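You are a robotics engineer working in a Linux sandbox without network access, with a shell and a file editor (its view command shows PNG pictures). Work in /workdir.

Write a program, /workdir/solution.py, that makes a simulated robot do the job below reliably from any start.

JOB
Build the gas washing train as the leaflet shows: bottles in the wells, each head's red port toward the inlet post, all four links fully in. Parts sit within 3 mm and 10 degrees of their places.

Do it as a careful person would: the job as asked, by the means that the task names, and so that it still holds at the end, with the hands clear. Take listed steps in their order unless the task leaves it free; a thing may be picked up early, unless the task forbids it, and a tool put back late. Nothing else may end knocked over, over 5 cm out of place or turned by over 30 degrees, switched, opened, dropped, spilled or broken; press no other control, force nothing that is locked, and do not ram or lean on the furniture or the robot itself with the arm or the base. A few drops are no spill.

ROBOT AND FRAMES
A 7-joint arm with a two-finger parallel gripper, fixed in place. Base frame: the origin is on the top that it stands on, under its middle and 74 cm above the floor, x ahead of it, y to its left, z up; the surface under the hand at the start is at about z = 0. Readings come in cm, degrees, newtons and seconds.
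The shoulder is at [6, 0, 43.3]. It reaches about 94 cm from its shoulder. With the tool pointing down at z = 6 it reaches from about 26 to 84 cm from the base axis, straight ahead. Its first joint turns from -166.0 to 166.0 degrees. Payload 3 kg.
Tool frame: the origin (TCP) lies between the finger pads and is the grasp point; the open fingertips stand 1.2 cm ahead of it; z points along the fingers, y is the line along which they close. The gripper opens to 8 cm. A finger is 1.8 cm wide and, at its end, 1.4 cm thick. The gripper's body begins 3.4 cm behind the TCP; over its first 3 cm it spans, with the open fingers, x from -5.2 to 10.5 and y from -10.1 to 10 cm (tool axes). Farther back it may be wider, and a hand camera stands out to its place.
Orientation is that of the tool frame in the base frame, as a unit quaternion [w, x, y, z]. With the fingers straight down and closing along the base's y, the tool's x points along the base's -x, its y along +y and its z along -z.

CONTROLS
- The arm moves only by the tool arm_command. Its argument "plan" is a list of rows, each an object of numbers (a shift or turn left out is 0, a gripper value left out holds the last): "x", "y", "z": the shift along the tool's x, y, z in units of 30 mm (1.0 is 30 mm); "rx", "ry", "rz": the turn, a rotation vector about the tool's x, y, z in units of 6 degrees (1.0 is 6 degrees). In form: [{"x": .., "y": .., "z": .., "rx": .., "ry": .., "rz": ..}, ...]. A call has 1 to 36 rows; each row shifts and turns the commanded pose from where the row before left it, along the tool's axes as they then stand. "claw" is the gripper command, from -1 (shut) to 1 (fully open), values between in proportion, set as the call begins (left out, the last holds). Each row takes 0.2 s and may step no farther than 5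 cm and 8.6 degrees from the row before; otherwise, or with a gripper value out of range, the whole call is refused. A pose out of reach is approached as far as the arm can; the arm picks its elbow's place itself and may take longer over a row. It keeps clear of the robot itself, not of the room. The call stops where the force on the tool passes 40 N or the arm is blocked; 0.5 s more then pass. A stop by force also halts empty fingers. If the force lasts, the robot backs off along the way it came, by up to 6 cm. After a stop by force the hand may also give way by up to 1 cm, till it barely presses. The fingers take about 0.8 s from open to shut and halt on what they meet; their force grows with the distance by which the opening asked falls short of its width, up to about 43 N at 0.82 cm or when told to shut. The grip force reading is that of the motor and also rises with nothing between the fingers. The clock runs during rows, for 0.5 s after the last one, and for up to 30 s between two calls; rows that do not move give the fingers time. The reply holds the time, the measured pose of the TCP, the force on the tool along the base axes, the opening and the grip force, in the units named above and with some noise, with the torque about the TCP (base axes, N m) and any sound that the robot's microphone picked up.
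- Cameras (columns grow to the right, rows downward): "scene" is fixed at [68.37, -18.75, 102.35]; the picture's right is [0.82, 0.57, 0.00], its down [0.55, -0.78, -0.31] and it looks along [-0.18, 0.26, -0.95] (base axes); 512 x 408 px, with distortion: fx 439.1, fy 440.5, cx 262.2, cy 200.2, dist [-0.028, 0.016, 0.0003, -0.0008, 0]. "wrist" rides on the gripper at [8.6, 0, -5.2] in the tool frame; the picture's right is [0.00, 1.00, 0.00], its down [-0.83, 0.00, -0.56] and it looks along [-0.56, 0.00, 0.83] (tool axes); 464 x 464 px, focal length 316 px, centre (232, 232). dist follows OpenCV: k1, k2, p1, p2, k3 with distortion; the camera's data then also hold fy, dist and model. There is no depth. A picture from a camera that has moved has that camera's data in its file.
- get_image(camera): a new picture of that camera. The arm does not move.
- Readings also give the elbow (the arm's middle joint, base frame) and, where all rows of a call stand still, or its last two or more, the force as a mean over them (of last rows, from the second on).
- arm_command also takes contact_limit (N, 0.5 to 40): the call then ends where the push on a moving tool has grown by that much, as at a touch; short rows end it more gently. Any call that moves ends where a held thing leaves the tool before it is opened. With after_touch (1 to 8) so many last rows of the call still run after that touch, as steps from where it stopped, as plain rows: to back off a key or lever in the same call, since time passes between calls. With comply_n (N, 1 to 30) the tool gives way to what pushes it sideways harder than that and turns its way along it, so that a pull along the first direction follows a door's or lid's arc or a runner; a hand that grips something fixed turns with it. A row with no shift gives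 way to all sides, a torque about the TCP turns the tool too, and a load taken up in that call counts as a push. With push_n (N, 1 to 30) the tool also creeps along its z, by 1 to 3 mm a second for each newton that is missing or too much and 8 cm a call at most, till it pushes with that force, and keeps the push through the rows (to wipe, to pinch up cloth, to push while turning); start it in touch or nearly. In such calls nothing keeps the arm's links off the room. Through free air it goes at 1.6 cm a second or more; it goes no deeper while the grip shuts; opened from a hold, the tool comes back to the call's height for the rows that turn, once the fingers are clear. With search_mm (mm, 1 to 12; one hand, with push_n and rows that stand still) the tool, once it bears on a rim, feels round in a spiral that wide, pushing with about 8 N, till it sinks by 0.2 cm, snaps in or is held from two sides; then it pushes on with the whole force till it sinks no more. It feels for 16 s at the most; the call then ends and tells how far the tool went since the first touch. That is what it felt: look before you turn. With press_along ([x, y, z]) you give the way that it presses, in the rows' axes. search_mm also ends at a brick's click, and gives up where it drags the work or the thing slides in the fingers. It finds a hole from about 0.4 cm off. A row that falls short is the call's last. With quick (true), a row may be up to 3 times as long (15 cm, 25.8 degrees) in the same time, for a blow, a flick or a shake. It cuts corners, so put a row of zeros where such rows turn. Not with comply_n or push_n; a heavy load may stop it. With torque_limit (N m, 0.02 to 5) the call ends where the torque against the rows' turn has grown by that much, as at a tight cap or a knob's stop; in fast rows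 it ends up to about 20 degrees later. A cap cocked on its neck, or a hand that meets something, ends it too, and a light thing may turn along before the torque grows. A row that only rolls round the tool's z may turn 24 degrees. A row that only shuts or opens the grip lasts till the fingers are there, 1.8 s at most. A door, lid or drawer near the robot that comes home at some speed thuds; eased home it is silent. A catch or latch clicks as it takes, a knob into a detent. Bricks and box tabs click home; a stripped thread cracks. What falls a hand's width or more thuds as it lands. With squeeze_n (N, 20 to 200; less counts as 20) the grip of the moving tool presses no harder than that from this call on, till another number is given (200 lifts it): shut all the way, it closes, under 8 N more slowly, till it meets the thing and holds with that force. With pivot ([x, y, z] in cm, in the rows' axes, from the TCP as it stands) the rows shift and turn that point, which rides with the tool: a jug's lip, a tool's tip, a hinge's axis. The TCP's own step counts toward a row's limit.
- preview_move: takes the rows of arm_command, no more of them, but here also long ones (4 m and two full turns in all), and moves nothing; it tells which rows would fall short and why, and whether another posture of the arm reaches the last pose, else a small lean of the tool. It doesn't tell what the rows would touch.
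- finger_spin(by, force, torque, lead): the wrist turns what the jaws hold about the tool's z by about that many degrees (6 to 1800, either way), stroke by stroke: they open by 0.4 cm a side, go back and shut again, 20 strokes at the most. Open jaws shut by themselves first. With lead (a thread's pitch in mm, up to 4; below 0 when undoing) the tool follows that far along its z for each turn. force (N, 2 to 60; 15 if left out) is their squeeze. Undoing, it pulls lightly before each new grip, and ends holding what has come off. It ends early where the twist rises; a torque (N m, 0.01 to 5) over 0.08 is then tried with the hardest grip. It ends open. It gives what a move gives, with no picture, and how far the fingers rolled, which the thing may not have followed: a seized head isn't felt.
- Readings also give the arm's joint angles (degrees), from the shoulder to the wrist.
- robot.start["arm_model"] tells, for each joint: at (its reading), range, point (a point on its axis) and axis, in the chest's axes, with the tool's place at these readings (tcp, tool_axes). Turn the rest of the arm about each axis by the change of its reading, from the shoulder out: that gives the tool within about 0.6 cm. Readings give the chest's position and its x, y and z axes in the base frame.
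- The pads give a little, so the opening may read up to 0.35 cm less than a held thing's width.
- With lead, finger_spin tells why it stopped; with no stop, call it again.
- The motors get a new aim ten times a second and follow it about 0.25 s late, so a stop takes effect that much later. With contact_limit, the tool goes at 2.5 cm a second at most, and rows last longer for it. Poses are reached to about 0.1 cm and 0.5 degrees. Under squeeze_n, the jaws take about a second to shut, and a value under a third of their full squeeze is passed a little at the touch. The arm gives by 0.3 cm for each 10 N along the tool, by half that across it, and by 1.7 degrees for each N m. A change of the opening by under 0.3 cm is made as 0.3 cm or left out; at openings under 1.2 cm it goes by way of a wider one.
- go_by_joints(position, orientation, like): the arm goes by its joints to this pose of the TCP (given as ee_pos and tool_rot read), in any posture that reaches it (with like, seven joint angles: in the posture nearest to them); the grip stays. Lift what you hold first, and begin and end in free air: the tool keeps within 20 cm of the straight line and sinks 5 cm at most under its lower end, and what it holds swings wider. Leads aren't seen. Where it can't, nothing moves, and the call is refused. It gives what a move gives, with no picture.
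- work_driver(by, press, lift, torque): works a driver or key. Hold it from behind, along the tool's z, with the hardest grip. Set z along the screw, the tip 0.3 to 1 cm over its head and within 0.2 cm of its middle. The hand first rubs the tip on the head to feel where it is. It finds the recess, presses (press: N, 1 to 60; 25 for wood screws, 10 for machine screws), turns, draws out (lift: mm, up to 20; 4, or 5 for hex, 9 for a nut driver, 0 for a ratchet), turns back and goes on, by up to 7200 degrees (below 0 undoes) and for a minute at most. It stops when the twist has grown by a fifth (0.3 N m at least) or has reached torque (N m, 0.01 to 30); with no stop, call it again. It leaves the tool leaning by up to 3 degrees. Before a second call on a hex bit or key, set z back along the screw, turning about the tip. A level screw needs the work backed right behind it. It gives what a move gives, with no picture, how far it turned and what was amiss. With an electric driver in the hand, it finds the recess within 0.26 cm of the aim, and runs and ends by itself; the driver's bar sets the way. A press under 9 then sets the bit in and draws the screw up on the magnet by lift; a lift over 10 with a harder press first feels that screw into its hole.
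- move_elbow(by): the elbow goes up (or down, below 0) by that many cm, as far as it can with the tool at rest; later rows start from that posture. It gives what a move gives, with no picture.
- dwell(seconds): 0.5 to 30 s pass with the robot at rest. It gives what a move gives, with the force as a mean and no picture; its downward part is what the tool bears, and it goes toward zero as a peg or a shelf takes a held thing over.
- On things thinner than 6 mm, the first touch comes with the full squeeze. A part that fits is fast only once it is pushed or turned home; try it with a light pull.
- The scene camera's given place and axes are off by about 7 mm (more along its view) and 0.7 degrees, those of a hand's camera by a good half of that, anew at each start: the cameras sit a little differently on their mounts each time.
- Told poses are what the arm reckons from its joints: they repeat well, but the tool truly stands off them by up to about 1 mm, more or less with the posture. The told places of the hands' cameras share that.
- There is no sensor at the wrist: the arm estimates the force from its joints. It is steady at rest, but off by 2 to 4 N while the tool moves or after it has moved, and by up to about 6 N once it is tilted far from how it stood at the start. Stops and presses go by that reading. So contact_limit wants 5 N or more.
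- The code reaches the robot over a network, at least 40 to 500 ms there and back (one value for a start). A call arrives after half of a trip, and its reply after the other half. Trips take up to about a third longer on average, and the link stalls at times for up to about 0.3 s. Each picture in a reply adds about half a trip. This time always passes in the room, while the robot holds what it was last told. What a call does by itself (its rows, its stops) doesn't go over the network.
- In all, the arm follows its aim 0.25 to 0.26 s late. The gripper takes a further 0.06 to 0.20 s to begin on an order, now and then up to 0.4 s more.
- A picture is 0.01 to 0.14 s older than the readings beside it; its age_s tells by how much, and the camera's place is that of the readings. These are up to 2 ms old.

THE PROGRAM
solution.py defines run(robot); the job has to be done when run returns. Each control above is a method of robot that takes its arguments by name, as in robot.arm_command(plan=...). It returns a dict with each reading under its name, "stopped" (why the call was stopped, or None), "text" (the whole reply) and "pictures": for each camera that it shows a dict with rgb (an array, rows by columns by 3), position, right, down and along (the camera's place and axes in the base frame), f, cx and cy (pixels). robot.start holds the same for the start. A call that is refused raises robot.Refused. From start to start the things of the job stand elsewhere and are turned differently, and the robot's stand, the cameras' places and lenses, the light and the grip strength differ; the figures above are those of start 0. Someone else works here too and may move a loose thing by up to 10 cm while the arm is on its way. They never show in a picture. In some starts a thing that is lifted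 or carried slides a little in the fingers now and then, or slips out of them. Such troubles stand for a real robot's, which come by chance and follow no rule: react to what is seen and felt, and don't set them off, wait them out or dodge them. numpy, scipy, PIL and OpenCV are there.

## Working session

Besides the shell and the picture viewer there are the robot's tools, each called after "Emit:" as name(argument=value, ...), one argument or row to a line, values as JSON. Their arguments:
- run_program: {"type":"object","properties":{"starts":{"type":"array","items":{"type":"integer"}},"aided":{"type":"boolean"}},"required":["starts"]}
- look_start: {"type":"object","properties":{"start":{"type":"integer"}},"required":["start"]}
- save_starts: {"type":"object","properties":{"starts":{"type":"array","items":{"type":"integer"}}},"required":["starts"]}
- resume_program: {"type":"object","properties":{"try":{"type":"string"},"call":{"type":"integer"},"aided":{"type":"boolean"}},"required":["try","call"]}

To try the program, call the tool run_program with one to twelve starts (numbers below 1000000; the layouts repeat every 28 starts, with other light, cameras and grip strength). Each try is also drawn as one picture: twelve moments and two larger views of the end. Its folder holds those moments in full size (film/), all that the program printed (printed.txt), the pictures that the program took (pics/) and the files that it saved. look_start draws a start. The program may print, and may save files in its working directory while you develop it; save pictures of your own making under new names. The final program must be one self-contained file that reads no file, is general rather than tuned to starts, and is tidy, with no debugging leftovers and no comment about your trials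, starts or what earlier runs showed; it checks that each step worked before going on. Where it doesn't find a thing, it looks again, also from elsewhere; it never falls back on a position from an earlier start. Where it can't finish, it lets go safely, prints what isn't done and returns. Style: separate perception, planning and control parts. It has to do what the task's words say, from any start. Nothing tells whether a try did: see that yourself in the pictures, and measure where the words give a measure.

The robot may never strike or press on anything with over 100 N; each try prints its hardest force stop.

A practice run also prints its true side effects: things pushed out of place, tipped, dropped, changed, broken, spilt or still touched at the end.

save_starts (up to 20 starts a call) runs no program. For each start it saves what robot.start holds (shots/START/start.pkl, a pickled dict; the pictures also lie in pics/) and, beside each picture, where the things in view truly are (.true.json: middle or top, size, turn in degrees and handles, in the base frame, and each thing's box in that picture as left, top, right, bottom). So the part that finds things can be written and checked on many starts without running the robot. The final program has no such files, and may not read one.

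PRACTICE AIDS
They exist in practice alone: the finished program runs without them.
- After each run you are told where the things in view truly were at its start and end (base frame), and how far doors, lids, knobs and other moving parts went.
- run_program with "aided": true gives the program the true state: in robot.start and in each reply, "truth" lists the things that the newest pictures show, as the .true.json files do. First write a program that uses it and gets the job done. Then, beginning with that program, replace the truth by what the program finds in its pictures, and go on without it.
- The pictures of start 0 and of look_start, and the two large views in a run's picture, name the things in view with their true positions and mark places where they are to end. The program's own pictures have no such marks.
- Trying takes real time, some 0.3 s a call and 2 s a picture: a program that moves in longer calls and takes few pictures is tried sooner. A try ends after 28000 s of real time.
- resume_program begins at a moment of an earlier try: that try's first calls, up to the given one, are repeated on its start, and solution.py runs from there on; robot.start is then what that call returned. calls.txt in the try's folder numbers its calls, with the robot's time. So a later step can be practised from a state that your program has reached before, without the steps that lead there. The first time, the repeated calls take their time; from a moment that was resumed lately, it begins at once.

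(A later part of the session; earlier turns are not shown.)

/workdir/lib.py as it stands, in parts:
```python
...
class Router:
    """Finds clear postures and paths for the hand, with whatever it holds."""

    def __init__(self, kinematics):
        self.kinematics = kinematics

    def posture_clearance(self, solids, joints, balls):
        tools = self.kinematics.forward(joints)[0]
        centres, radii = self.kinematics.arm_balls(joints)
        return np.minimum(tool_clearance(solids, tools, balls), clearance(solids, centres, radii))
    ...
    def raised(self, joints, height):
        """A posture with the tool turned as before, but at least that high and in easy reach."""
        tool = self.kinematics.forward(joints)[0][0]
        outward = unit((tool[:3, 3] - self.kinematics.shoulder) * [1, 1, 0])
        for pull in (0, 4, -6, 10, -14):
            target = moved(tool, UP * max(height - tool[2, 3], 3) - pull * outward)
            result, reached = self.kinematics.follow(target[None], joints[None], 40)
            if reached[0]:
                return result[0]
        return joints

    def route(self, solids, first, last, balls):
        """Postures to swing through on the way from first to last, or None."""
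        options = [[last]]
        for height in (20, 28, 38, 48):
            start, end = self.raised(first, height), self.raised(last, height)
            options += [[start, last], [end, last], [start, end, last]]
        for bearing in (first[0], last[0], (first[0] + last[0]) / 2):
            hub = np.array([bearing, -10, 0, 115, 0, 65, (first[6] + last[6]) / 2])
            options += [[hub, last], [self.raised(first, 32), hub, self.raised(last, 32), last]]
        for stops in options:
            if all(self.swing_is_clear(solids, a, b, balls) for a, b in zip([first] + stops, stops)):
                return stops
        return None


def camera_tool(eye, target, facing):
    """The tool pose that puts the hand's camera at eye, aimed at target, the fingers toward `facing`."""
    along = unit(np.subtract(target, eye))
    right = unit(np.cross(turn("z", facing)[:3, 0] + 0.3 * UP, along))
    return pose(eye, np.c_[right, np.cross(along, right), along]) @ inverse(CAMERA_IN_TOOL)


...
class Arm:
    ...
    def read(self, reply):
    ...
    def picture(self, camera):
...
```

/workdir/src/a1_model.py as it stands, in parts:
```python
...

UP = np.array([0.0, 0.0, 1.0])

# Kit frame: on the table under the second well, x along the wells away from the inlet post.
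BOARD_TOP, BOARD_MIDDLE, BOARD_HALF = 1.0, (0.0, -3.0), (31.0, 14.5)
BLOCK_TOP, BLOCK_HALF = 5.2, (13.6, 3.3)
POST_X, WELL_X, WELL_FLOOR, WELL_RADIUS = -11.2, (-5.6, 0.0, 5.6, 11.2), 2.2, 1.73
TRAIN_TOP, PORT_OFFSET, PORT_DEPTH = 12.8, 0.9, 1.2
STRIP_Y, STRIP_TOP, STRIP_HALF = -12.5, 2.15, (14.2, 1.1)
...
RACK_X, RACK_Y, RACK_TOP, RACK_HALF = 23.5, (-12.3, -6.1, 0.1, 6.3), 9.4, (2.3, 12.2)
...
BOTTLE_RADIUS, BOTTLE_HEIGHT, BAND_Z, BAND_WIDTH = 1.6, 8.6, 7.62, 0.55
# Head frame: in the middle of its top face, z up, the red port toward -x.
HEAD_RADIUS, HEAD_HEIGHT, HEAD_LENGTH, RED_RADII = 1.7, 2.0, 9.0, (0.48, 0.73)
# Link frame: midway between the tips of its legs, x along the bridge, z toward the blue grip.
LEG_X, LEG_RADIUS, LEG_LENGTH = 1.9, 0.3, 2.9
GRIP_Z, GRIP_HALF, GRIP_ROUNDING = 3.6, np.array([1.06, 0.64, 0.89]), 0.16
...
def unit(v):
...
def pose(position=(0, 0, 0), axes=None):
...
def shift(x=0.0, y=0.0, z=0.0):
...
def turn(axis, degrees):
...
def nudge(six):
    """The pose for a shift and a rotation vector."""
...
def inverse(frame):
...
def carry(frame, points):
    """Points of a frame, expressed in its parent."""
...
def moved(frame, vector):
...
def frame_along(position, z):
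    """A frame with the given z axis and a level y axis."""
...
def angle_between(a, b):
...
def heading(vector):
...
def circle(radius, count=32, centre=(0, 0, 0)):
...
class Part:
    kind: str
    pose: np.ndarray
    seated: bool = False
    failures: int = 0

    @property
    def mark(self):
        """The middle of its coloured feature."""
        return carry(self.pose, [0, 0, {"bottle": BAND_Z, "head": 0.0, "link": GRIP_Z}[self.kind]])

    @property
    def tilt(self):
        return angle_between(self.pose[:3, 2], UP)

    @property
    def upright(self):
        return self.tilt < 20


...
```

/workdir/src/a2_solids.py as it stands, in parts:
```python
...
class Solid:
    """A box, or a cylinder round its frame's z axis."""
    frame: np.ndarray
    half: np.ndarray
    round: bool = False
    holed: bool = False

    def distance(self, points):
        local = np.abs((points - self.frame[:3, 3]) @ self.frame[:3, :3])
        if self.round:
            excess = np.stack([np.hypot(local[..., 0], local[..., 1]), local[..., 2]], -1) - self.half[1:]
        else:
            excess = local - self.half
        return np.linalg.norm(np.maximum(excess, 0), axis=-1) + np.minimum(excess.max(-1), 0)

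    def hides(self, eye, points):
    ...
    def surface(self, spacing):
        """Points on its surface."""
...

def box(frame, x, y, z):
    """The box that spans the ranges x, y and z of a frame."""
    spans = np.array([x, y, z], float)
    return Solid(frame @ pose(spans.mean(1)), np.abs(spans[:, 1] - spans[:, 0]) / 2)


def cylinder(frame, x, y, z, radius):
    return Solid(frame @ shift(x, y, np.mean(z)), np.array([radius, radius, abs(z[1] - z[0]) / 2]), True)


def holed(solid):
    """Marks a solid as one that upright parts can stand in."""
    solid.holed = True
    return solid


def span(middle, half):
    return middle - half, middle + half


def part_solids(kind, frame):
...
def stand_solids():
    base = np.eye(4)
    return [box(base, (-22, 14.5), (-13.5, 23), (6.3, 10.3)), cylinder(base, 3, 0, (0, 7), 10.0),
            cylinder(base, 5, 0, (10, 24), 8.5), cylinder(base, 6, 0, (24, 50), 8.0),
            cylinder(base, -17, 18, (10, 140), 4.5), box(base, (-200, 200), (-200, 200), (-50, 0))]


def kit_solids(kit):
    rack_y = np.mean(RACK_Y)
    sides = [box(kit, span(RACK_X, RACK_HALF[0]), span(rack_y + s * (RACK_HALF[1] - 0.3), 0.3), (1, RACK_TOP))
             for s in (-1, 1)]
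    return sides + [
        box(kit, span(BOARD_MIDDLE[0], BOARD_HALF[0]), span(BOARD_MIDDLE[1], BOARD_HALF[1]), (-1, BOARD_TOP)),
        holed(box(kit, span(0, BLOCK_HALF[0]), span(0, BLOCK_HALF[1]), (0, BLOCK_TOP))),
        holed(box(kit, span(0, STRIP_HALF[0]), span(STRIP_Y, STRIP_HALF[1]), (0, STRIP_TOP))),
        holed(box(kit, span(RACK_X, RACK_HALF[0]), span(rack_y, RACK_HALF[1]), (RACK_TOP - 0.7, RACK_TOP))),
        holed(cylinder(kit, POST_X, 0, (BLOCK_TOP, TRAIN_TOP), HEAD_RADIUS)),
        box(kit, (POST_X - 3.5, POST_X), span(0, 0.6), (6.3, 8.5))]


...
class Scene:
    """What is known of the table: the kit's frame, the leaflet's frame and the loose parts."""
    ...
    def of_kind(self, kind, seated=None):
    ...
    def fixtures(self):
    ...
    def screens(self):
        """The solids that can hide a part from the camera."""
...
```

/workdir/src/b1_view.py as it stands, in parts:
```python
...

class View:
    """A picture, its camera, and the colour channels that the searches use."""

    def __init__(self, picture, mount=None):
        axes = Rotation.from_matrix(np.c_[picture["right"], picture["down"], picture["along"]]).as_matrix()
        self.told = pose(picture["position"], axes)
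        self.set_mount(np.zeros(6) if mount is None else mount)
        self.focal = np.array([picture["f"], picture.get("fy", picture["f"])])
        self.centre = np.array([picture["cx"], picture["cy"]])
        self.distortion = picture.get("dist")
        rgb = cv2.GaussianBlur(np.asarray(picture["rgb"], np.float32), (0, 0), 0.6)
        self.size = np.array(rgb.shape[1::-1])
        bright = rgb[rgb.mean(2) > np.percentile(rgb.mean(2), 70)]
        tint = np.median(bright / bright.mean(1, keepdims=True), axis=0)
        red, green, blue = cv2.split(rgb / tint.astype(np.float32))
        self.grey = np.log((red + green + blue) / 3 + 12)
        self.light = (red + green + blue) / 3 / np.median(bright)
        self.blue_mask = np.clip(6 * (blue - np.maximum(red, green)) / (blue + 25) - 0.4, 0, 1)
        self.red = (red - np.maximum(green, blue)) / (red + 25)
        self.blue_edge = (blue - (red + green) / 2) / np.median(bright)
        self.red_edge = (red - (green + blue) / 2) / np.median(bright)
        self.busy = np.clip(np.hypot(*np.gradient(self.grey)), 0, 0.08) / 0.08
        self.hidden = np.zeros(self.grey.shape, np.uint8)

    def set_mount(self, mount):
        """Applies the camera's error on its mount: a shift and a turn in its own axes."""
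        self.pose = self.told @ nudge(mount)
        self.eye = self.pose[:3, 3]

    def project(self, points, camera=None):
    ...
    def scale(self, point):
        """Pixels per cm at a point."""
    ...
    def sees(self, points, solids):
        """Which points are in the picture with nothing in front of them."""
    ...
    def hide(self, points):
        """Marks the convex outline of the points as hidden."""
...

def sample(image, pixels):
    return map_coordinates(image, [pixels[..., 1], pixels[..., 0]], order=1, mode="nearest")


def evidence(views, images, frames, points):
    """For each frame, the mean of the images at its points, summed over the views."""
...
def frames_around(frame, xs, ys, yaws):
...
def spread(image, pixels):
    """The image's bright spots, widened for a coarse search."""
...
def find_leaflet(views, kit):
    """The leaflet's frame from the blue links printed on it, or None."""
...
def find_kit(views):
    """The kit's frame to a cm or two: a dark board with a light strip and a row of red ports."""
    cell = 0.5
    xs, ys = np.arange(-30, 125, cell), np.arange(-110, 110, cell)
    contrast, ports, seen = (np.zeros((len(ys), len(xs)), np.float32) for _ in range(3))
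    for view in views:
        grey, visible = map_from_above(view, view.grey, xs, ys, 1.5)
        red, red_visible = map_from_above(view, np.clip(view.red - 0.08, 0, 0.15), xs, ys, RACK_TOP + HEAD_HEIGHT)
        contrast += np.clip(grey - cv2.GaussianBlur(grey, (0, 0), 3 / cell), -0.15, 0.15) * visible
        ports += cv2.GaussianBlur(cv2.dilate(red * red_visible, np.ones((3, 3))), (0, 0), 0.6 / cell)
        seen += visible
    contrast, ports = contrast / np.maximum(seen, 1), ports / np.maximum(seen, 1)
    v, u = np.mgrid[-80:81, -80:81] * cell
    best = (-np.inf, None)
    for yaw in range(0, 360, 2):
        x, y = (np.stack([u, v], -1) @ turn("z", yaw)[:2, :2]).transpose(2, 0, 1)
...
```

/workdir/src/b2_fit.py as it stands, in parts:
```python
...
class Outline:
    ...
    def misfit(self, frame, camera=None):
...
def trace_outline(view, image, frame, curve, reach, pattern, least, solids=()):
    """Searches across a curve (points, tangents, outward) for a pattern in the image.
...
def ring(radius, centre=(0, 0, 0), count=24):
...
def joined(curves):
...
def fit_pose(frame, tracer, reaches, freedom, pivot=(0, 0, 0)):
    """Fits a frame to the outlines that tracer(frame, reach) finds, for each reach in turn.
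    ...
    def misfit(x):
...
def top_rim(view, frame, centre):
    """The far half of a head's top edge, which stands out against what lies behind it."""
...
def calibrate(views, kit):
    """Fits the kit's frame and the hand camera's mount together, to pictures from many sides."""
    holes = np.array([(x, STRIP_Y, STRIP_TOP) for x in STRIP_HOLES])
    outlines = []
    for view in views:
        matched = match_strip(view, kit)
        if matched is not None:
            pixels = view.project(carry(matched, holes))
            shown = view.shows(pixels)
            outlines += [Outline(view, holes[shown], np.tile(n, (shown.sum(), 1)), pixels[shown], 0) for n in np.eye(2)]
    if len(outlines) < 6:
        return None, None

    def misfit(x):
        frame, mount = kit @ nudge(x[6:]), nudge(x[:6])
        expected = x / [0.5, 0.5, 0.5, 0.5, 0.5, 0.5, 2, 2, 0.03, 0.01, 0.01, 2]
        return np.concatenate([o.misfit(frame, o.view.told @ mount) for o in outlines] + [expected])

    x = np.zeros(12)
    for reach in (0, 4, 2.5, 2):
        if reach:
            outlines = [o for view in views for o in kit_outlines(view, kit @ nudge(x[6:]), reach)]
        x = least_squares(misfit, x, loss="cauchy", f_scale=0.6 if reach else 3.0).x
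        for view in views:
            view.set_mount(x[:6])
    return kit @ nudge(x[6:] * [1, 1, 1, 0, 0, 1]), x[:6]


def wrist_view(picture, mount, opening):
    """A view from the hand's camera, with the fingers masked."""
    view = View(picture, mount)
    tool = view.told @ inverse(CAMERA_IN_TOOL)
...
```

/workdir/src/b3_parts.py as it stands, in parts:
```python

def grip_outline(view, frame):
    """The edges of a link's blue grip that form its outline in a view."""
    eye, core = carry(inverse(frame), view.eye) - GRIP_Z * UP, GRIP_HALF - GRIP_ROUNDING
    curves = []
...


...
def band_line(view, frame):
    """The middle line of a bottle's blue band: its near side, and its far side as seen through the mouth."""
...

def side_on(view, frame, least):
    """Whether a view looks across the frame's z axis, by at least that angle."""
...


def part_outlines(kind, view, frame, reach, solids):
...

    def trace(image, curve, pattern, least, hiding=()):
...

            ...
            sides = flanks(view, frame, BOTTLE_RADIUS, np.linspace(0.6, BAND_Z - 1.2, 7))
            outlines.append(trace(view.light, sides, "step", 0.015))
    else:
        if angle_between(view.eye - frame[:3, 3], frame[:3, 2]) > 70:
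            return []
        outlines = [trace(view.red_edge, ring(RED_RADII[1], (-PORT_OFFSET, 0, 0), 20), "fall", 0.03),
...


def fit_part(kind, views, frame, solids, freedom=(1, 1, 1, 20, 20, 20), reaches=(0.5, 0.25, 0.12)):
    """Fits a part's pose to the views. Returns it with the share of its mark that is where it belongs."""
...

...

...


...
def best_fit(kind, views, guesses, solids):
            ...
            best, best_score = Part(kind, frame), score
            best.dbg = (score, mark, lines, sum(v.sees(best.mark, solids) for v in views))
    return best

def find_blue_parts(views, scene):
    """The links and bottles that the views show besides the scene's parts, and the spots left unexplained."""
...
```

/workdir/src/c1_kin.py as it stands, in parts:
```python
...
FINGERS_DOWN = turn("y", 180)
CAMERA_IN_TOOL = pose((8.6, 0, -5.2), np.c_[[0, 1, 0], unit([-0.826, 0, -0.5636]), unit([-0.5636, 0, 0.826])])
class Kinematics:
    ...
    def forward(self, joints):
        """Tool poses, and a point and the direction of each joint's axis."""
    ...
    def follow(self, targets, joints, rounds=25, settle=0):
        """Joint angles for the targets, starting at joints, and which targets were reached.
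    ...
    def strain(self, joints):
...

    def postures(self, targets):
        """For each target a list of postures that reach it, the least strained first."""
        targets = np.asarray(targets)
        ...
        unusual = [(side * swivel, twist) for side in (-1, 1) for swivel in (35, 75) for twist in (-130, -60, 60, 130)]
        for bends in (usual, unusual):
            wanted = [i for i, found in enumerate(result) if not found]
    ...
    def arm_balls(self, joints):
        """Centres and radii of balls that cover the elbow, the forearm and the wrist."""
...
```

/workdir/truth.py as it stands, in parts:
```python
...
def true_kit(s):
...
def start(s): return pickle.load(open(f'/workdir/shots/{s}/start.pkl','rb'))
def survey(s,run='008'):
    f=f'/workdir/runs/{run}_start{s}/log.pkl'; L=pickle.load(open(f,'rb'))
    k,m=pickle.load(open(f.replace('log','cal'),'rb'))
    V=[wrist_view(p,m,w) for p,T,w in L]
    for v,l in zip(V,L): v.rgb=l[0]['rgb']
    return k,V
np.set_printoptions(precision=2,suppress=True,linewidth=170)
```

```bash
cd /workdir && python3 - <<'E'
s=open('src/b1_view.py').read()
s=s.replace('''class View:
    """A picture, its camera, and the colour channels that the searches use."""

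    def __init__(self, picture, mount=None):
        axes = Rotation.from_matrix(np.c_[picture["right"], picture["down"], picture["along"]]).as_matrix()
        self.told = pose(picture["position"], axes)
        self.set_mount(np.zeros(6) if mount is None else mount)
''','''def camera_pose(picture):
    axes = Rotation.from_matrix(np.c_[picture["right"], picture["down"], picture["along"]])
    return pose(picture["position"], axes.as_matrix())


class View:
    """A picture, its camera, and the colour channels that the searches use."""

    def __init__(self, picture, told=None):
        self.told = camera_pose(picture) if told is None else told
        self.correct(np.zeros(6))
''')
s=s.replace('''    def set_mount(self, mount):''','''    def correct(self, error):''').replace("self.told @ nudge(mount)","self.told @ nudge(error)")
s=s.replace('''def sample(image''','''class HandCamera:
    """Turns pictures from the hand's camera into views that agree with the arm's readings."""

    def __init__(self, picture, tool):
        self.mount = inverse(tool) @ camera_pose(picture)
        self.error = None

    def view(self, picture, position, opening):
        tool = pose(position, camera_pose(picture)[:3, :3] @ self.mount[:3, :3].T)
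        view = View(picture, tool @ self.mount)
        view.tool, slack = tool, 0.5
        if self.error is not None:
            view.correct(self.error)
            slack = 0.1
        for side, (near, far) in itertools.product((-1, 1), ((0, 4), (4, 8))):
            profile = ((-slack, 1.2), (1.4 + slack, 1.2), (-slack, -0.7), (1.5 + slack, -0.7),
                       (0.5 - slack, -0.6), (2.0 + slack, -0.6), (0.8 - slack, -3.4), (2.8 + slack, -2.3))[near:far]
            view.hide(carry(tool, [(x, side * (opening / 2 + y), z + slack)
                                   for x in (-0.95 - slack, 0.95 + slack) for y, z in profile]))
        return view


def sample(image''')
s=s.replace('''        self.red = (red - np.maximum(green, blue)) / (red + 25)
''','''        self.red_mask = np.clip(6 * (red - np.maximum(green, blue)) / (red + 25) - 0.5, 0, 1)
''').replace("np.clip(view.red - 0.08, 0, 0.15)","0.15 * view.red_mask")
open('src/b1_view.py','w').write(s)

s=open('src/b2_fit.py').read()
s=s[:s.index('\n\ndef wrist_view')]
s=s.replace('view.set_mount(','view.correct(').replace("the hand camera's mount together","the error of the hand camera's mount together")
open('src/b2_fit.py','w').write(s)

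s=open('src/b3_parts.py').read()
s=s.replace('''def side_on(''','''def bottle_ends(view, frame):
    """The stretches of a bottle's foot and mouth that belong to its outline."""
    eye, curves = carry(inverse(frame), view.eye), []
    for z, end in ((0.0, -1), (BOTTLE_HEIGHT, 1)):
        points, tangents, spokes = ring(BOTTLE_RADIUS, (0, 0, z), 20)
        sight = unit(eye - points)
        outer = (sight * spokes).sum(1) * np.sign(sight[:, 2] * end) < -0.4
        curves.append((points[outer], tangents[outer], spokes[outer]))
    return joined(curves)


def port_outline(view, frame, x, red, reach, solids):
    """The red ring round a port, or the edge of a plain port."""
    if red:
        return trace_outline(view, view.red_edge, frame, ring(RED_RADIUS, (x, 0, 0), 20), reach, "fall", 0.03, solids)
    return trace_outline(view, view.light, frame, ring(PORT_RADIUS, (x, 0, 0), 14), reach, "rise", 0.04, solids)


def side_on(''')
s=s.replace('''            outlines.append(trace(view.light, sides, "step", 0.015))''','''            outlines.append(trace(view.light, joined([sides, bottle_ends(view, frame)]), "step", 0.012))''')
i=s.index('''    else:
        if angle_between(view.eye - frame[:3, 3], frame[:3, 2]) > 70'''); j=s.index('def fit_part')
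s=s[:i]+'''    elif angle_between(view.eye - frame[:3, 3], frame[:3, 2]) < 76:
        outlines = [port_outline(view, frame, -PORT_OFFSET, True, reach, solids),
                    port_outline(view, frame, PORT_OFFSET, False, reach, solids),
                    trace(view.light, top_rim(view, frame, (0, 0, 0)), "fall", 0.04)]
    else:
        outlines = []
    return outlines


'''+s[j:]
s+='''

def find_head(views, site, solids):
    """The head that stands upright at about the site, or None."""
    views = [v for v in views if v.sees(site[:3, 3], solids)]
    if not views:
        return None
    steps = np.arange(-0.45, 0.46, 0.15)
    frames = frames_around(site, steps, steps, range(0, 360, 8))
    red = evidence(views, [v.red_mask for v in views], frames, circle(RED_RADIUS - 0.12, 10, (-PORT_OFFSET, 0, 0)))
    dark = -evidence(views, [v.grey for v in views], frames, circle(PORT_RADIUS - 0.15, 6, (PORT_OFFSET, 0, 0)))
    frame, (mark, _) = fit_part("head", views, frames[(red + 0.5 * dark).argmax()], solids, LEVEL, (0.25, 0.12))
    return Part("head", frame) if mark > 0.4 else None


def stood_up(frame, z):
    """The frame exactly upright, with its origin at height z."""
    return shift(frame[0, 3], frame[1, 3], z) @ turn("z", heading(frame[:3, 0]))


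def settle(part, views, solids):
    """Refits a part that stands on the table, on the board or in the train, knowing that it stands."""
    floors = {"bottle": (0, BOARD_TOP, WELL_FLOOR), "link": (0, BOARD_TOP, TRAIN_TOP - PORT_DEPTH),
              "head": (RACK_TOP + HEAD_HEIGHT, TRAIN_TOP)}[part.kind]
    floor = min(floors, key=lambda z: abs(z - part.pose[2, 3]))
    if part.tilt < 7 and abs(floor - part.pose[2, 3]) < 0.3:
        below = moved(part.pose, (part.mark - part.pose[:3, 3]) * [1, 1, 0])
        part.pose = fit_part(part.kind, views, stood_up(below, floor), solids, LEVEL, (0.2, 0.12))[0]
    elif part.kind == "bottle":
        part.pose = frame_along(part.pose[:3, 3], part.pose[:3, 2])


def locate_port(views, point, red, solids):
    """Where a port near the point really is, or None."""
    def tracer(frame, reach):
        return [port_outline(v, frame, 0, red, max(2.0, reach * v.scale(point)), solids) for v in views]

    frame = fit_pose(pose(point), tracer, (0.3, 0.2, 0.1), (1, 1, 0, 0, 0, 0))
    close = sum((np.abs(o.misfit(frame)) < 1.2).sum() for o in tracer(frame, 0.15))
    return frame[:3, 3] if close >= 7 * len(views) else None


def is_gone(part, view, solids):
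    """Whether a view looks right at the place of a link's grip or a bottle's band and shows no blue."""
    if part.kind == "link":
        points = part.mark + circle(0.3, 6)
    elif part.kind == "bottle" and side_on(view, part.pose @ shift(z=BAND_Z), 22):
        points = carry(part.pose, band_line(view, part.pose)[0])
    else:
        return False
    if len(points) < 6 or not view.sees(points, solids).all():
        return False
    return sample(spread(view.blue_mask, 1.0), view.project(points)).mean() < 0.08
'''
s=s.replace('''

def grip_outline''','''

# How far a fit lets a part be off: along its axes in cm, and about them in degrees.
FREE, LEVEL = (1, 1, 1, 20, 20, 20), (1, 1, 0, 0, 0, 20)


def grip_outline''',1).replace("freedom=(1, 1, 1, 20, 20, 20)","freedom=FREE")
s=s.replace("            best.dbg = (score, mark, lines, sum(v.sees(best.mark, solids) for v in views))\n","")
open('src/b3_parts.py','w').write(s)
s=open('src/a1_model.py').read()
s=s.replace("HEAD_LENGTH, RED_RADII = 1.7, 2.0, 9.0, (0.48, 0.73)","HEAD_LENGTH, RED_RADIUS, PORT_RADIUS = 1.7, 2.0, 9.0, 0.73, 0.45")
s=s.replace("    failures: int = 0\n","    moves: int = 0\n")
open('src/a1_model.py','w').write(s)
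s=open('src/a2_solids.py').read()
s=s.replace('''    holed: bool = False
''','''    holed: bool = False
    floor: bool = False
''')
s=s.replace('''def box(frame, x, y, z):''','''def box(frame, x, y, z, **marks):''').replace("np.abs(spans[:, 1] - spans[:, 0]) / 2)","np.abs(spans[:, 1] - spans[:, 0]) / 2, **marks)")
s=s.replace('''def cylinder(frame, x, y, z, radius):
    return Solid(frame @ shift(x, y, np.mean(z)), np.array([radius, radius, abs(z[1] - z[0]) / 2]), True)''','''def cylinder(frame, x, y, z, radius, **marks):
    return Solid(frame @ shift(x, y, np.mean(z)), np.array([radius, radius, abs(z[1] - z[0]) / 2]), True, **marks)''')
import re
i=s.index('def holed(solid)'); j=s.index('def span(')
s=s[:i]+s[j:]
s=re.sub(r'holed\(((?:box|cylinder)\(.*?)\)\)(,|\]\n)',lambda m:m.group(1)+', holed=True)'+m.group(2),s.replace("holed(box(kit, span(0, BLOCK_HALF[0]), span(0, BLOCK_HALF[1]), (0, BLOCK_TOP)))","box(kit, span(0, BLOCK_HALF[0]), span(0, BLOCK_HALF[1]), (0, BLOCK_TOP), holed=True)").replace("holed(box(kit, span(0, STRIP_HALF[0]), span(STRIP_Y, STRIP_HALF[1]), (0, STRIP_TOP)))","box(kit, span(0, STRIP_HALF[0]), span(STRIP_Y, STRIP_HALF[1]), (0, STRIP_TOP), holed=True)").replace("holed(box(kit, span(RACK_X, RACK_HALF[0]), span(rack_y, RACK_HALF[1]), (RACK_TOP - 0.7, RACK_TOP)))","box(kit, span(RACK_X, RACK_HALF[0]), span(rack_y, RACK_HALF[1]), (RACK_TOP - 0.7, RACK_TOP), holed=True)"))
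s=s.replace("(-200, 200), (-50, 0))]","(-200, 200), (-50, 0), floor=True)]")
s=s.replace("span(BOARD_MIDDLE[1], BOARD_HALF[1]), (-1, BOARD_TOP)),","span(BOARD_MIDDLE[1], BOARD_HALF[1]), (-1, BOARD_TOP),\n            floor=True),")
s=s.replace('''    """A box, or a cylinder round its frame's z axis."""''','''    """A box, or a cylinder round its frame's z axis. Upright parts can stand in a holed one."""''')
s=s.rstrip('\n')+'''

    def seat_of(self, part):
        """The index of the seat that a part is in, or None."""
        for index in range(4):
            seat = self.seat(part.kind, index)
            if np.linalg.norm(part.mark - Part(part.kind, seat).mark) < 0.6 and part.tilt < 10:
                yaw = angle_between(part.pose[:3, 0], seat[:3, 0])
                if {"bottle": 0, "head": yaw, "link": min(yaw, 180 - yaw)}[part.kind] < 9:
                    return index
        return None

    def open_seats(self, kind):
        return sorted(set(range(4)) - {self.seat_of(part) for part in self.of_kind(kind, seated=True)})

    def finished_train(self):
        return [s for kind in STAGES for index in range(4) for s in part_solids(kind, self.seat(kind, index))]


'''
open('src/a2_solids.py','w').write(s)
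s=open('src/a1_model.py').read()
s=s.replace("UP = np.array([0.0, 0.0, 1.0])\n",'UP = np.array([0.0, 0.0, 1.0])\nSTAGES = ("bottle", "head", "link")\n')
open('src/a1_model.py','w').write(s)
E
grep -n "holed\|floor" src/a2_solids.py
cat > src/c2_world.py <<'E'
def hand_balls(opening):
    """Clusters (centres, radius) of balls in the tool frame that cover the hand with a small margin."""
    here, clusters = np.eye(4), []
    for side in (-1, 1):
        inner = side * opening / 2
        pad = box(here, span(0, 0.9), (inner, inner + side * 1.4), (-0.6, 1.2))
        knuckle = box(here, span(0, 1.0), (inner + side * 0.9, inner + side * 2.0), (-1.5, -0.9))
        root = box(here, span(0, 1.05), (inner + side * 0.9, inner + side * 2.6), (-3.4, -2.0))
        clusters += [(pad.surface(0.6), 0.05), (np.r_[knuckle.surface(1.1), root.surface(1.1)], 0.15)]
    for y in (-6.35, 0, 6.35):
        clusters += [(box(here, span(0, 1.3), span(y, 3.15), (-5.5, -4.1)).surface(1.3), 0.95),
                     (box(here, span(0, 1.5), span(y, 2.75), (-9.5, -7.3)).surface(1.9), 1.5)]
    camera = shift(9.35, 0, -6.45) @ turn("y", -34)
    return clusters + [(box(camera, span(0, 1.3), span(0, 1.3), span(0, 1.15)).surface(1.3), 0.25),
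                       (np.linspace((3.5, 0, -8.8), (7.5, 0, -7.2), 4), 0.9),
                       (box(here, (-5.25, -3.0), span(0, 1.5), (-8.0, -4.3)).surface(1.3), 0.25),
                       (box(here, span(0, 1.8), span(0, 8.0), (-12.6, -12.5)).surface(2.0), 2.2),
                       (np.linspace((0, 0, -14), (0, 0, -26), 5), 5.2)]


def load_balls(kind, in_hand):
    """A cluster of balls in the tool frame that covers a part held at the pose in_hand."""
    return [(np.concatenate([solid.surface(0.9) for solid in part_solids(kind, in_hand)]), 0.1)]


def tool_clearance(solids, tools, clusters, enough=3.0):
    """For each tool pose the least distance of the balls from the solids, capped at `enough`."""
    tools = np.asarray(tools).reshape(-1, 4, 4)
    spins, places = tools[:, :3, :3].transpose(0, 2, 1), tools[:, None, :3, 3]
    middles = np.array([centres.mean(0) for centres, _ in clusters])
    reaches = np.array([np.linalg.norm(centres - centres.mean(0), axis=1).max() + r for centres, r in clusters])
    middles, result = middles @ spins + places, np.full(len(tools), float(enough))
    for solid in solids:
        bounds = solid.distance(middles) - reaches
        for index in np.flatnonzero((bounds < result[:, None]).any(0)):
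            near = np.flatnonzero((bounds[:, index] < result) & (result > -0.3))
            centres, radius = clusters[index]
            result[near] = np.minimum(result[near], solid.distance(centres @ spins[near] + places[near]).min(1) - radius)
    return result


E
cat > src/c3_path.py <<'E'
def lifted(tools, height):
    return shift(z=height) @ tools


def over_loose_parts(solids):
    """The solids, and a layer as high as a standing bottle: one may have been put anywhere."""
    return solids + [box(np.eye(4), (-200, 200), (-200, 200), (-10, BOARD_TOP + BOTTLE_HEIGHT - 0.6))]


class Router:
    """Finds clear postures and paths for the hand, with whatever it holds."""

    def __init__(self, kinematics):
        self.kinematics = kinematics

    def arm_clearance(self, solids, joints):
        centres, radii = self.kinematics.arm_balls(joints)
        return np.min([(solid.distance(centres) - radii).min(1) for solid in solids], axis=0)

    def swing_is_clear(self, solids, first, last, balls, margin=1.6):
        count = int(np.abs(last - first).max() / 1.5) + 3
        share = np.linspace(0, 1, count)
        joints = first + share[:, None] * (last - first)
        room = np.minimum(tool_clearance(solids, self.kinematics.forward(joints)[0], balls),
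                          self.arm_clearance(solids, joints) + 1)
        travel = np.abs(last - first).max() * share
        ramp = np.minimum(room[0] - 0.15 + 0.06 * travel, room[-1] - 0.15 + 0.06 * travel[::-1])
        return bool((room >= np.minimum(margin, ramp)).all())

    def raised(self, joints, height):
        """A posture with the tool turned as before, but at least that high and in easy reach."""
        tool = self.kinematics.forward(joints)[0][0]
        outward = unit((tool[:3, 3] - self.kinematics.shoulder) * [1, 1, 0])
        for pull in (0, 4, -6, 10, -14):
            target = moved(tool, UP * max(height - tool[2, 3], 3) - pull * outward)
            result, reached = self.kinematics.follow(target[None], joints[None], 40)
            if reached[0]:
                return result[0]
        return joints

    def detours(self, first, last):
        yield [last]
        for height in (20, 28, 38, 48):
            start, end = self.raised(first, height), self.raised(last, height)
            yield from ([start, last], [end, last], [start, end, last])
        for bearing in (first[0], last[0], (first[0] + last[0]) / 2):
            hub = np.array([bearing, -10, 0, 115, 0, 65, (first[6] + last[6]) / 2])
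            yield from ([hub, last], [self.raised(first, 32), hub, self.raised(last, 32), last])

    def route(self, solids, first, last, balls):
        """Postures to swing through on the way from first to last, or None."""
        solids = over_loose_parts(solids)
        for stops in self.detours(first, last):
            if all(self.swing_is_clear(solids, a, b, balls) for a, b in zip([first] + stops, stops)):
                return stops
        return None

    def viewpoint(self, solids, joints, balls, sights):
        """A posture for the cheapest of the sights (eye, target, cost) that is clear and in reach, or None."""
        tools = np.array([camera_tool(eye, target, facing) for eye, target, _ in sights for facing in range(0, 360, 30)])
        costs = np.repeat([cost for _, _, cost in sights], 12) + (1 + tools[:, 2, 2])
        clear = np.flatnonzero(tool_clearance(over_loose_parts(solids), tools, balls) > 1.7)
        clear = clear[np.argsort(costs[clear])][:40]
        options = [(costs[index] + self.kinematics.strain(q) + np.abs(q - joints).max() / 150, q)
                   for index, postures in zip(clear, self.kinematics.postures(tools[clear], thorough=False))
                   for q in postures]
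        options.sort(key=lambda option: option[0])
        return next((q for _, q in options if self.arm_clearance(solids, q)[0] > 0.6), None)


def camera_tool(eye, target, facing):
    """The tool pose that puts the hand's camera at eye, aimed at target, the fingers toward `facing`."""
    along = unit(np.subtract(target, eye))
    right = unit(np.cross(turn("z", facing)[:3, 0] + 0.3 * UP, along))
    return pose(eye, np.c_[right, np.cross(along, right), along]) @ inverse(CAMERA_IN_TOOL)


E
cat > src/c4_grasp.py <<'E'
@dataclass(eq=False)
class Grasp:
    """A way to hold a part: the tool's pose in the part's frame, and the width between the pads.

    A grasp that advances lets the part be seated if it stands, or stood up if it lies.
    """
    hold: np.ndarray
    width: float
    cost: float
    advances: bool

    @property
    def opening(self):
        return self.width + 1.1


def pad_reach(lean):
    """How far the pads reach beyond the TCP, along a direction that far off the tool's z axis."""
    return 1.2 * abs(np.cos(np.radians(lean))) + 0.9 * abs(np.sin(np.radians(lean)))


def bottle_grasps(upright):
    if upright:
        return [Grasp(shift(z=z) @ turn("y", lean) @ FINGERS_DOWN, 2 * BOTTLE_RADIUS, cost + abs(lean) / 15, True)
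                for z, cost in ((7.2, 0), (7.9, 0.4)) for lean in (0, -15, 15, -30, 30)]
    ways = [(z, lean) for z in (6.6, 7.4) for lean in (38, 42, 46, 50, 58, 64)]
    ways += [(z, lean) for z in (4.3, 2.9, 5.7, 1.5, 7.1) for lean in (75, 90, 105, 120)]
    return [Grasp(shift(z=z) @ turn("y", lean) @ shift(z=0.3) @ turn("z", flip) @ FINGERS_DOWN, 2 * BOTTLE_RADIUS,
                  abs(z - 4.3) / 5, lean < 70) for z, lean in ways for flip in (0, 180)]


def head_grasps(upright):
    return [Grasp(shift(z=pad_reach(lean) + 0.3 - HEAD_HEIGHT) @ turn("z", yaw) @ turn("y", lean) @ FINGERS_DOWN,
                  2 * HEAD_RADIUS, abs(lean) / 12, True) for yaw in range(0, 360, 20) for lean in (0, -12, 12, -24, 24)]


def link_grasps(upright):
    """By the grip's flat faces, across both legs, or by the grip's top and underside."""
    span_of_legs = 2 * (LEG_X + LEG_RADIUS)
    if upright:
        faces = [Grasp(shift(z=GRIP_Z + 0.15) @ turn("y", lean) @ FINGERS_DOWN, 2 * GRIP_HALF[1], abs(lean) / 15, True)
                 for lean in (0, -15, 15, -30, 30)]
        return faces + [Grasp(shift(z=3.0) @ turn("z", 90) @ turn("y", lean) @ FINGERS_DOWN, span_of_legs,
                              1 + abs(lean) / 15, False) for lean in (0, -20, 20)]
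    grasps = []
    for lean, (depth, cost), flip in itertools.product((38, 42, 46, 50, 58, 62, 66, 78, 90, 105, 120),
                                                       ((0.5, 0), (0.35, 0.8), (0.2, 3)), (-90, 90)):
        hold = shift(0, depth - pad_reach(90 - lean), 2.4) @ turn("x", lean) @ turn("z", flip) @ FINGERS_DOWN
        grasps.append(Grasp(hold, span_of_legs, cost, lean < 70 and depth > 0.3))
    for lean, (depth, cost), flip in itertools.product((0, -20, 20, -35, 35), ((0.45, 0), (0.15, 0.5)), (0, 180)):
        hold = shift(0, depth - pad_reach(lean), GRIP_Z) @ turn("x", 90) @ turn("y", lean) @ turn("z", flip)
        grasps.append(Grasp(hold @ FINGERS_DOWN, 2 * GRIP_HALF[2], cost + abs(lean) / 40, False))
    return grasps


def grasps_for(part):
    return {"bottle": bottle_grasps, "head": head_grasps, "link": link_grasps}[part.kind](part.upright)


def alike(kind, frame):
    """The poses in which a part looks the same as in this one."""
    step = {"bottle": 15, "link": 180, "head": 360}[kind]
    return [frame @ turn("z", yaw) for yaw in range(0, 360, step)]


@dataclass
class Visit:
    """The hand's way straight down to a part at `frame`, from the posture `joints` at `rise` above it."""
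    frame: np.ndarray
    joints: np.ndarray
    rise: float
    cost: float


@dataclass
class Move:
    part: Part
    grasp: Grasp
    pick: Visit
    place: Visit
    seats: bool


class Planner:
    """Decides which part goes where next, and how it is held."""

    def __init__(self, router, scene):
        self.router, self.kinematics, self.scene = router, router.kinematics, scene

    def crowding(self, kind, grasp, frames, solids):
        """What it costs to bring the open hand straight down to a part at each frame; inf where it can't."""
        tools, balls = frames @ grasp.hold, hand_balls(grasp.opening)
        floors, others = [s for s in solids if s.floor], [s for s in solids if not s.floor]
        room = np.where((tools[:, 2, 2] < -0.35) & (np.abs(tools[:, 2, 1]) < 0.55), 1.2, 0.0)
        for rise in (0, 0.8, 1.8, 3, 4.5, 6.5, 9):
            live = np.flatnonzero(room > 0.12)
            if not rise and len(live):
                live = live[tool_clearance(floors, tools[live], balls, 0.1) > 0.04]
                room[np.setdiff1d(np.arange(len(room)), live)] = 0
            if len(live):
                room[live] = np.minimum(room[live], tool_clearance(others, lifted(tools[live], rise), balls, 1.2))
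        lean = 1.5 * (1 + tools[:, 2, 2]) + 4 * np.abs(tools[:, 2, 1])
        return np.where(room > 0.12, 2 * (1.2 - room) ** 2 + lean, np.inf)

    def visits(self, kind, grasp, frames, costs, solids, joints):
        """The visits that the arm can make to the frames, the best first among each dozen."""
        order = [i for i in np.argsort(costs) if np.isfinite(costs[i])]
        balls = hand_balls(grasp.opening) + load_balls(kind, inverse(grasp.hold))
        rises = np.arange(6.0, 19.0)
        for first in range(0, min(len(order), 48), 12):
            chosen, found = order[first:first + 12], []
            tools = frames[chosen] @ grasp.hold
            for index, tool, postures in zip(chosen, tools, self.kinematics.postures(tools)):
                if not postures:
                    continue
                column = np.array([lifted(tool, rise) for rise in rises])
                clear = tool_clearance(over_loose_parts(solids), column, balls) > 1.3
                rise, path = rises[clear.argmax()], [np.array(postures)]
                good = (self.router.arm_clearance(solids, path[0]) > 0) & clear.any()
                for height in np.linspace(0, rise, 4)[1:]:
                    higher, reached = self.kinematics.follow(np.tile(lifted(tool, height), (len(good), 1, 1)), path[-1])
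                    good &= reached & (np.abs(higher - path[-1]).max(1) < 25)
                    path.append(higher)
                effort = self.kinematics.strain(np.array(path)).max(0) + np.abs(path[-1] - joints).max(1) / 300
                found += [Visit(frames[index], q, rise, costs[index] + e) for q, e in zip(path[-1][good], effort[good])]
            yield from sorted(found, key=lambda visit: visit.cost)

    def picks(self, part, grasps, solids):
        """For the grasps that have room: least cost, grasp, frames and their costs; the cheapest first."""
        frames, options = np.array(alike(part.kind, part.pose)), []
        for grasp in grasps:
            costs = self.crowding(part.kind, grasp, frames, solids)
            if np.isfinite(costs).any():
                options.append((grasp.cost + costs.min(), grasp, frames, costs))
        return sorted(options, key=lambda option: option[0])

    def can_pick(self, part, grasps, solids, limit):
        """Whether one of the grasps picks the part up at less than that cost."""
        for bound, grasp, frames, costs in self.picks(part, grasps, solids)[:8]:
            visit = next(self.visits(part.kind, grasp, frames, costs, solids, self.kinematics.zero), None)
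            if visit is not None and grasp.cost + visit.cost < limit:
                return True
        return False

    def transfer(self, part, grasps, goals, goal_costs, joints, seats=False, accept=lambda goal: True):
        """The cheapest move of a part to one of the goals, or None."""
        solids, best, best_cost, tried = self.scene.solids(without=[part]), None, np.inf, 0
        for bound, grasp, frames, costs in self.picks(part, grasps, solids):
            if bound + 1 > best_cost or (best and tried > 7):
                break
            pick = next(self.visits(part.kind, grasp, frames, costs, solids, joints), None)
            if pick is None:
                continue
            tried += 1
            costs = goal_costs + self.crowding(part.kind, grasp, goals, solids)
            places = self.visits(part.kind, grasp, goals, costs, solids, pick.joints)
            place = next((visit for visit in itertools.islice(places, 30) if accept(visit.frame)), None)
            if place is not None and grasp.cost + pick.cost + place.cost < best_cost:
                best, best_cost = Move(part, grasp, pick, place, seats), grasp.cost + pick.cost + place.cost
        return best

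    def seating(self, part, joints):
        """The move of a part into the train, or None."""
        if part.kind == "link" and not part.upright:
            return None
        seats = self.scene.open_seats(part.kind)
        seats = seats if part.kind == "bottle" else seats[-1:]
        goals = np.array([goal for index in seats for goal in alike(part.kind, self.scene.seat(part.kind, index))])
        grasps = [grasp for grasp in grasps_for(part) if grasp.advances]
        return self.transfer(part, grasps, goals, np.zeros(len(goals)), joints, seats=True)

    def spare_places(self, part, upright):
        """Poses on the board where a part may wait, and their costs."""
        if upright:
            rest = np.eye(4)
        elif part.kind == "bottle":
            rest = shift(z=BOTTLE_RADIUS) @ turn("y", 90) @ shift(z=-BOTTLE_HEIGHT / 2)
        else:
            side = 1 if part.pose[2, 1] > 0 else -1
            rest = shift(z=GRIP_HALF[1]) @ turn("x", 90 * side) @ shift(z=-2.3)
        xs, ys = (-28.5, -25, -21.5, -18, -12, -6, 0, 6, 12, 17), (-15.7, -11, -7.5, -3, 2, 7, 9.5)
        frames = frames_around(self.scene.kit @ shift(z=BOARD_TOP), xs, ys, range(0, 360, 30)) @ rest
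        body = load_balls(part.kind, np.eye(4))
        outline = carry(inverse(self.scene.kit), body[0][0] @ frames[:, :3, :3].transpose(0, 2, 1) + frames[:, None, :3, 3])
        on_board = (np.abs(outline[..., :2] - BOARD_MIDDLE) < np.subtract(BOARD_HALF, 0.6)).all((1, 2))
        loose = [s for p in self.scene.parts if p is not part and not p.seated for s in part_solids(p.kind, p.pose)]
        room = tool_clearance([s for s in self.scene.fixtures() if not s.floor], frames, body, 4.0)
        apart = tool_clearance(loose, frames, body, 8.0)
        costs = (4 - room) / 4 + (8 - apart) / 4 + np.linalg.norm(frames[:, :3, 3] - part.mark, axis=1) / 60
        free = on_board & (room > 1.2) & (apart > 3)
        return frames[free], costs[free]

    def later_solids(self, part):
        """What will be in the way when it is a part's turn."""
        if part.kind != "link":
            return self.scene.solids(without=[part])
        others = self.scene.of_kind("bottle") + self.scene.of_kind("head") + [part]
        return self.scene.solids(without=others) + self.scene.finished_train()

    def parking(self, part, upright, joints):
        """The move of a part to a spare place from which it can go on, or None."""
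        goals, costs = self.spare_places(part, upright)
        solids = self.later_solids(part) if upright else self.scene.solids(without=[part])
        verdicts = {}

        def accept(goal):
            if goal.tobytes() not in verdicts:
                waiting = Part(part.kind, goal if upright or part.kind == "link" else frame_along(goal[:3, 3], goal[:3, 2]))
                onward = [g for g in grasps_for(waiting) if g.advances and g.cost < 0.7]
                verdicts[goal.tobytes()] = self.can_pick(waiting, onward, solids, 3.0)
            return verdicts[goal.tobytes()]

        grasps = [g for g in grasps_for(part) if g.advances or upright == part.upright]
        return self.transfer(part, grasps, goals, costs, joints, accept=accept) if len(goals) else None

    def would_be_shut_in(self, link):
        """Whether a link has to be moved before the train is in the way."""
        grasps = [g for g in grasps_for(link) if g.advances or not link.upright]
        return not self.can_pick(link, grasps, self.later_solids(link), 3.5)

    def options(self, joints):
        """The moves to try, the most useful first; None for each that isn't possible."""
        stage = next(kind for kind in STAGES if self.scene.open_seats(kind))

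        def waiting(kind):
            parts = [part for part in self.scene.of_kind(kind, seated=False) if part.moves < 7]
            return sorted(parts, key=lambda p: (p.upright == (kind == "bottle"), p.moves,
                                                abs(carry(inverse(self.scene.kit), p.mark)[1])))

        def preparations(parts):
            for upright in (True, False):
                yield from (self.parking(part, upright, joints) for part in parts if upright or not part.upright)

        if stage != "link":
            yield from preparations([link for link in waiting("link") if self.would_be_shut_in(link)])
        for part in waiting(stage):
            yield self.seating(part, joints)
            if stage == "bottle" and not part.upright:
                yield from preparations([part])
        if stage != "head":
            yield from preparations(waiting(stage))

    def next_move(self, joints):
        return next((move for move in self.options(joints) if move is not None), None)


E
python3 - <<'E'
s=open('/workdir/src/c1_kin.py').read()
s=s.replace('''def postures(self, targets):
        """For each target a list of postures that reach it, the least strained first."""''','''def postures(self, targets, thorough=True):
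        """For each target a list of postures that reach it, the least strained first."""''').replace("for bends in (usual, unusual):","for bends in (usual, unusual) if thorough else (usual,):")
open('/workdir/src/c1_kin.py','w').write(s)
s=open('/workdir/truth.py').read()
i=s.index('def survey')
s=s[:i]+'''def survey(s,run='008'):
    f=f'/workdir/runs/{run}_start{s}/log.pkl'; L=pickle.load(open(f,'rb'))
    st=start(s); w,x,y,z=st['tool_rot']; cam=HandCamera(st['pictures']['wrist'],pose(st['ee_pos'],Rotation.from_quat([x,y,z,w]).as_matrix()))
    V=[cam.view(p,T[:3,3],w) for p,T,w in L]
    k,cam.error=calibrate(V,find_kit(V)[1])
    V=[cam.view(p,T[:3,3],w) for p,T,w in L]
    for v,l in zip(V,L): v.rgb=l[0]['rgb']
    return k,V
np.set_printoptions(precision=2,suppress=True,linewidth=170)
'''
open('/workdir/truth.py','w').write(s)
E
python3 build.py; cat > t5.py <<'E'
from truth import *
from t4 import report
import sys
for s in map(int,sys.argv[1:]):
    k,V=survey(s); sc=Scene(); sc.kit=k; sc.leaflet=find_leaflet(V,k); d=inverse(true_kit(s))@k
    heads=[find_head(V,k@shift(RACK_X,y,11.4),sc.screens()) for y in RACK_Y]
    sc.parts=heads
    sc.parts=heads+find_blue_parts(V,sc)[0]
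    for p in sc.parts[4:]: settle(p,V,sc.screens())
    print(s,len(sc.parts),d[:3,3],[ (np.round(carry(inverse(k),h.mark)[:2]-(RACK_X,y),2).tolist(),round(heading((inverse(k)@h.pose)[:3,0]))) for h,y in zip(heads,RACK_Y)])
    pickle.dump(sc,open(f'scenes/{s}.pkl','wb'))
E
mkdir -p scenes; (python3 t5.py 7 11 1 6 9 > o1.txt & python3 t5.py 20 23 24 13 17 > o2.txt; wait); cat o1.txt o2.txt
```

```text
3:    """A box, or a cylinder round its frame's z axis. Upright parts can stand in a holed one."""
7:    holed: bool = False
8:    floor: bool = False
54:        return [cylinder(frame, 0, 0, (0, BOTTLE_HEIGHT), BOTTLE_RADIUS, holed=True)]
56:        return [cylinder(frame, 0, 0, (-HEAD_HEIGHT, 0), HEAD_RADIUS, holed=True),
68:            cylinder(base, -17, 18, (10, 140), 4.5), box(base, (-200, 200), (-200, 200), (-50, 0), floor=True)]
77:            floor=True),
78:        box(kit, span(0, BLOCK_HALF[0]), span(0, BLOCK_HALF[1]), (0, BLOCK_TOP), holed=True),
79:        box(kit, span(0, STRIP_HALF[0]), span(STRIP_Y, STRIP_HALF[1]), (0, STRIP_TOP), holed=True),
80:        box(kit, span(RACK_X, RACK_HALF[0]), span(rack_y, RACK_HALF[1]), (RACK_TOP - 0.7, RACK_TOP), holed=True),
81:        cylinder(kit, POST_X, 0, (BLOCK_TOP, TRAIN_TOP), HEAD_RADIUS, holed=True),
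7 12 [ 0.01 -0.02  0.03] [([-0.02, -0.01], 24), ([-0.02, -0.01], -41), ([0.0, -0.02], 13), ([-0.0, 0.0], -23)]
11 12 [-0.05 -0.01  0.11] [([-0.04, 0.01], 24), ([-0.05, -0.02], -41), ([-0.03, -0.03], 13), ([-0.05, -0.02], -22)]
1 12 [-0.01 -0.08  0.01] [([0.02, 0.0], 24), ([0.01, 0.02], -41), ([0.02, 0.02], 14), ([0.01, 0.03], -23)]
6 12 [-0.01 -0.07 -0.01] [([-0.02, 0.03], 24), ([-0.05, 0.0], -44), ([-0.02, -0.01], 13), ([-0.03, 0.01], -24)]
9 12 [ 0.01 -0.04  0.09] [([0.0, 0.0], 23), ([-0.03, -0.0], -41), ([-0.01, -0.02], 13), ([-0.03, -0.0], -23)]
20 12 [-0.    0.    0.08] [([-0.03, 0.03], 23), ([-0.07, 0.02], -44), ([-0.02, 0.01], 13), ([-0.05, 0.01], -25)]
23 12 [ 0.06 -0.04  0.01] [([0.0, -0.01], 24), ([-0.0, 0.0], -42), ([0.03, 0.01], 13), ([0.02, 0.04], -23)]
24 12 [ 0.03 -0.1   0.  ] [([0.04, 0.01], 25), ([-0.01, -0.0], -44), ([0.02, 0.02], 13), ([-0.0, 0.04], -23)]
13 12 [ 0.02  0.02 -0.  ] [([0.0, 0.01], 25), ([-0.0, 0.01], -41), ([0.01, -0.01], 14), ([0.0, 0.02], -22)]
17 12 [-0.01  0.   -0.  ] [([0.03, 0.03], 24), ([-0.02, -0.0], -45), ([0.03, 0.01], 12), ([-0.0, 0.05], -23)]
```

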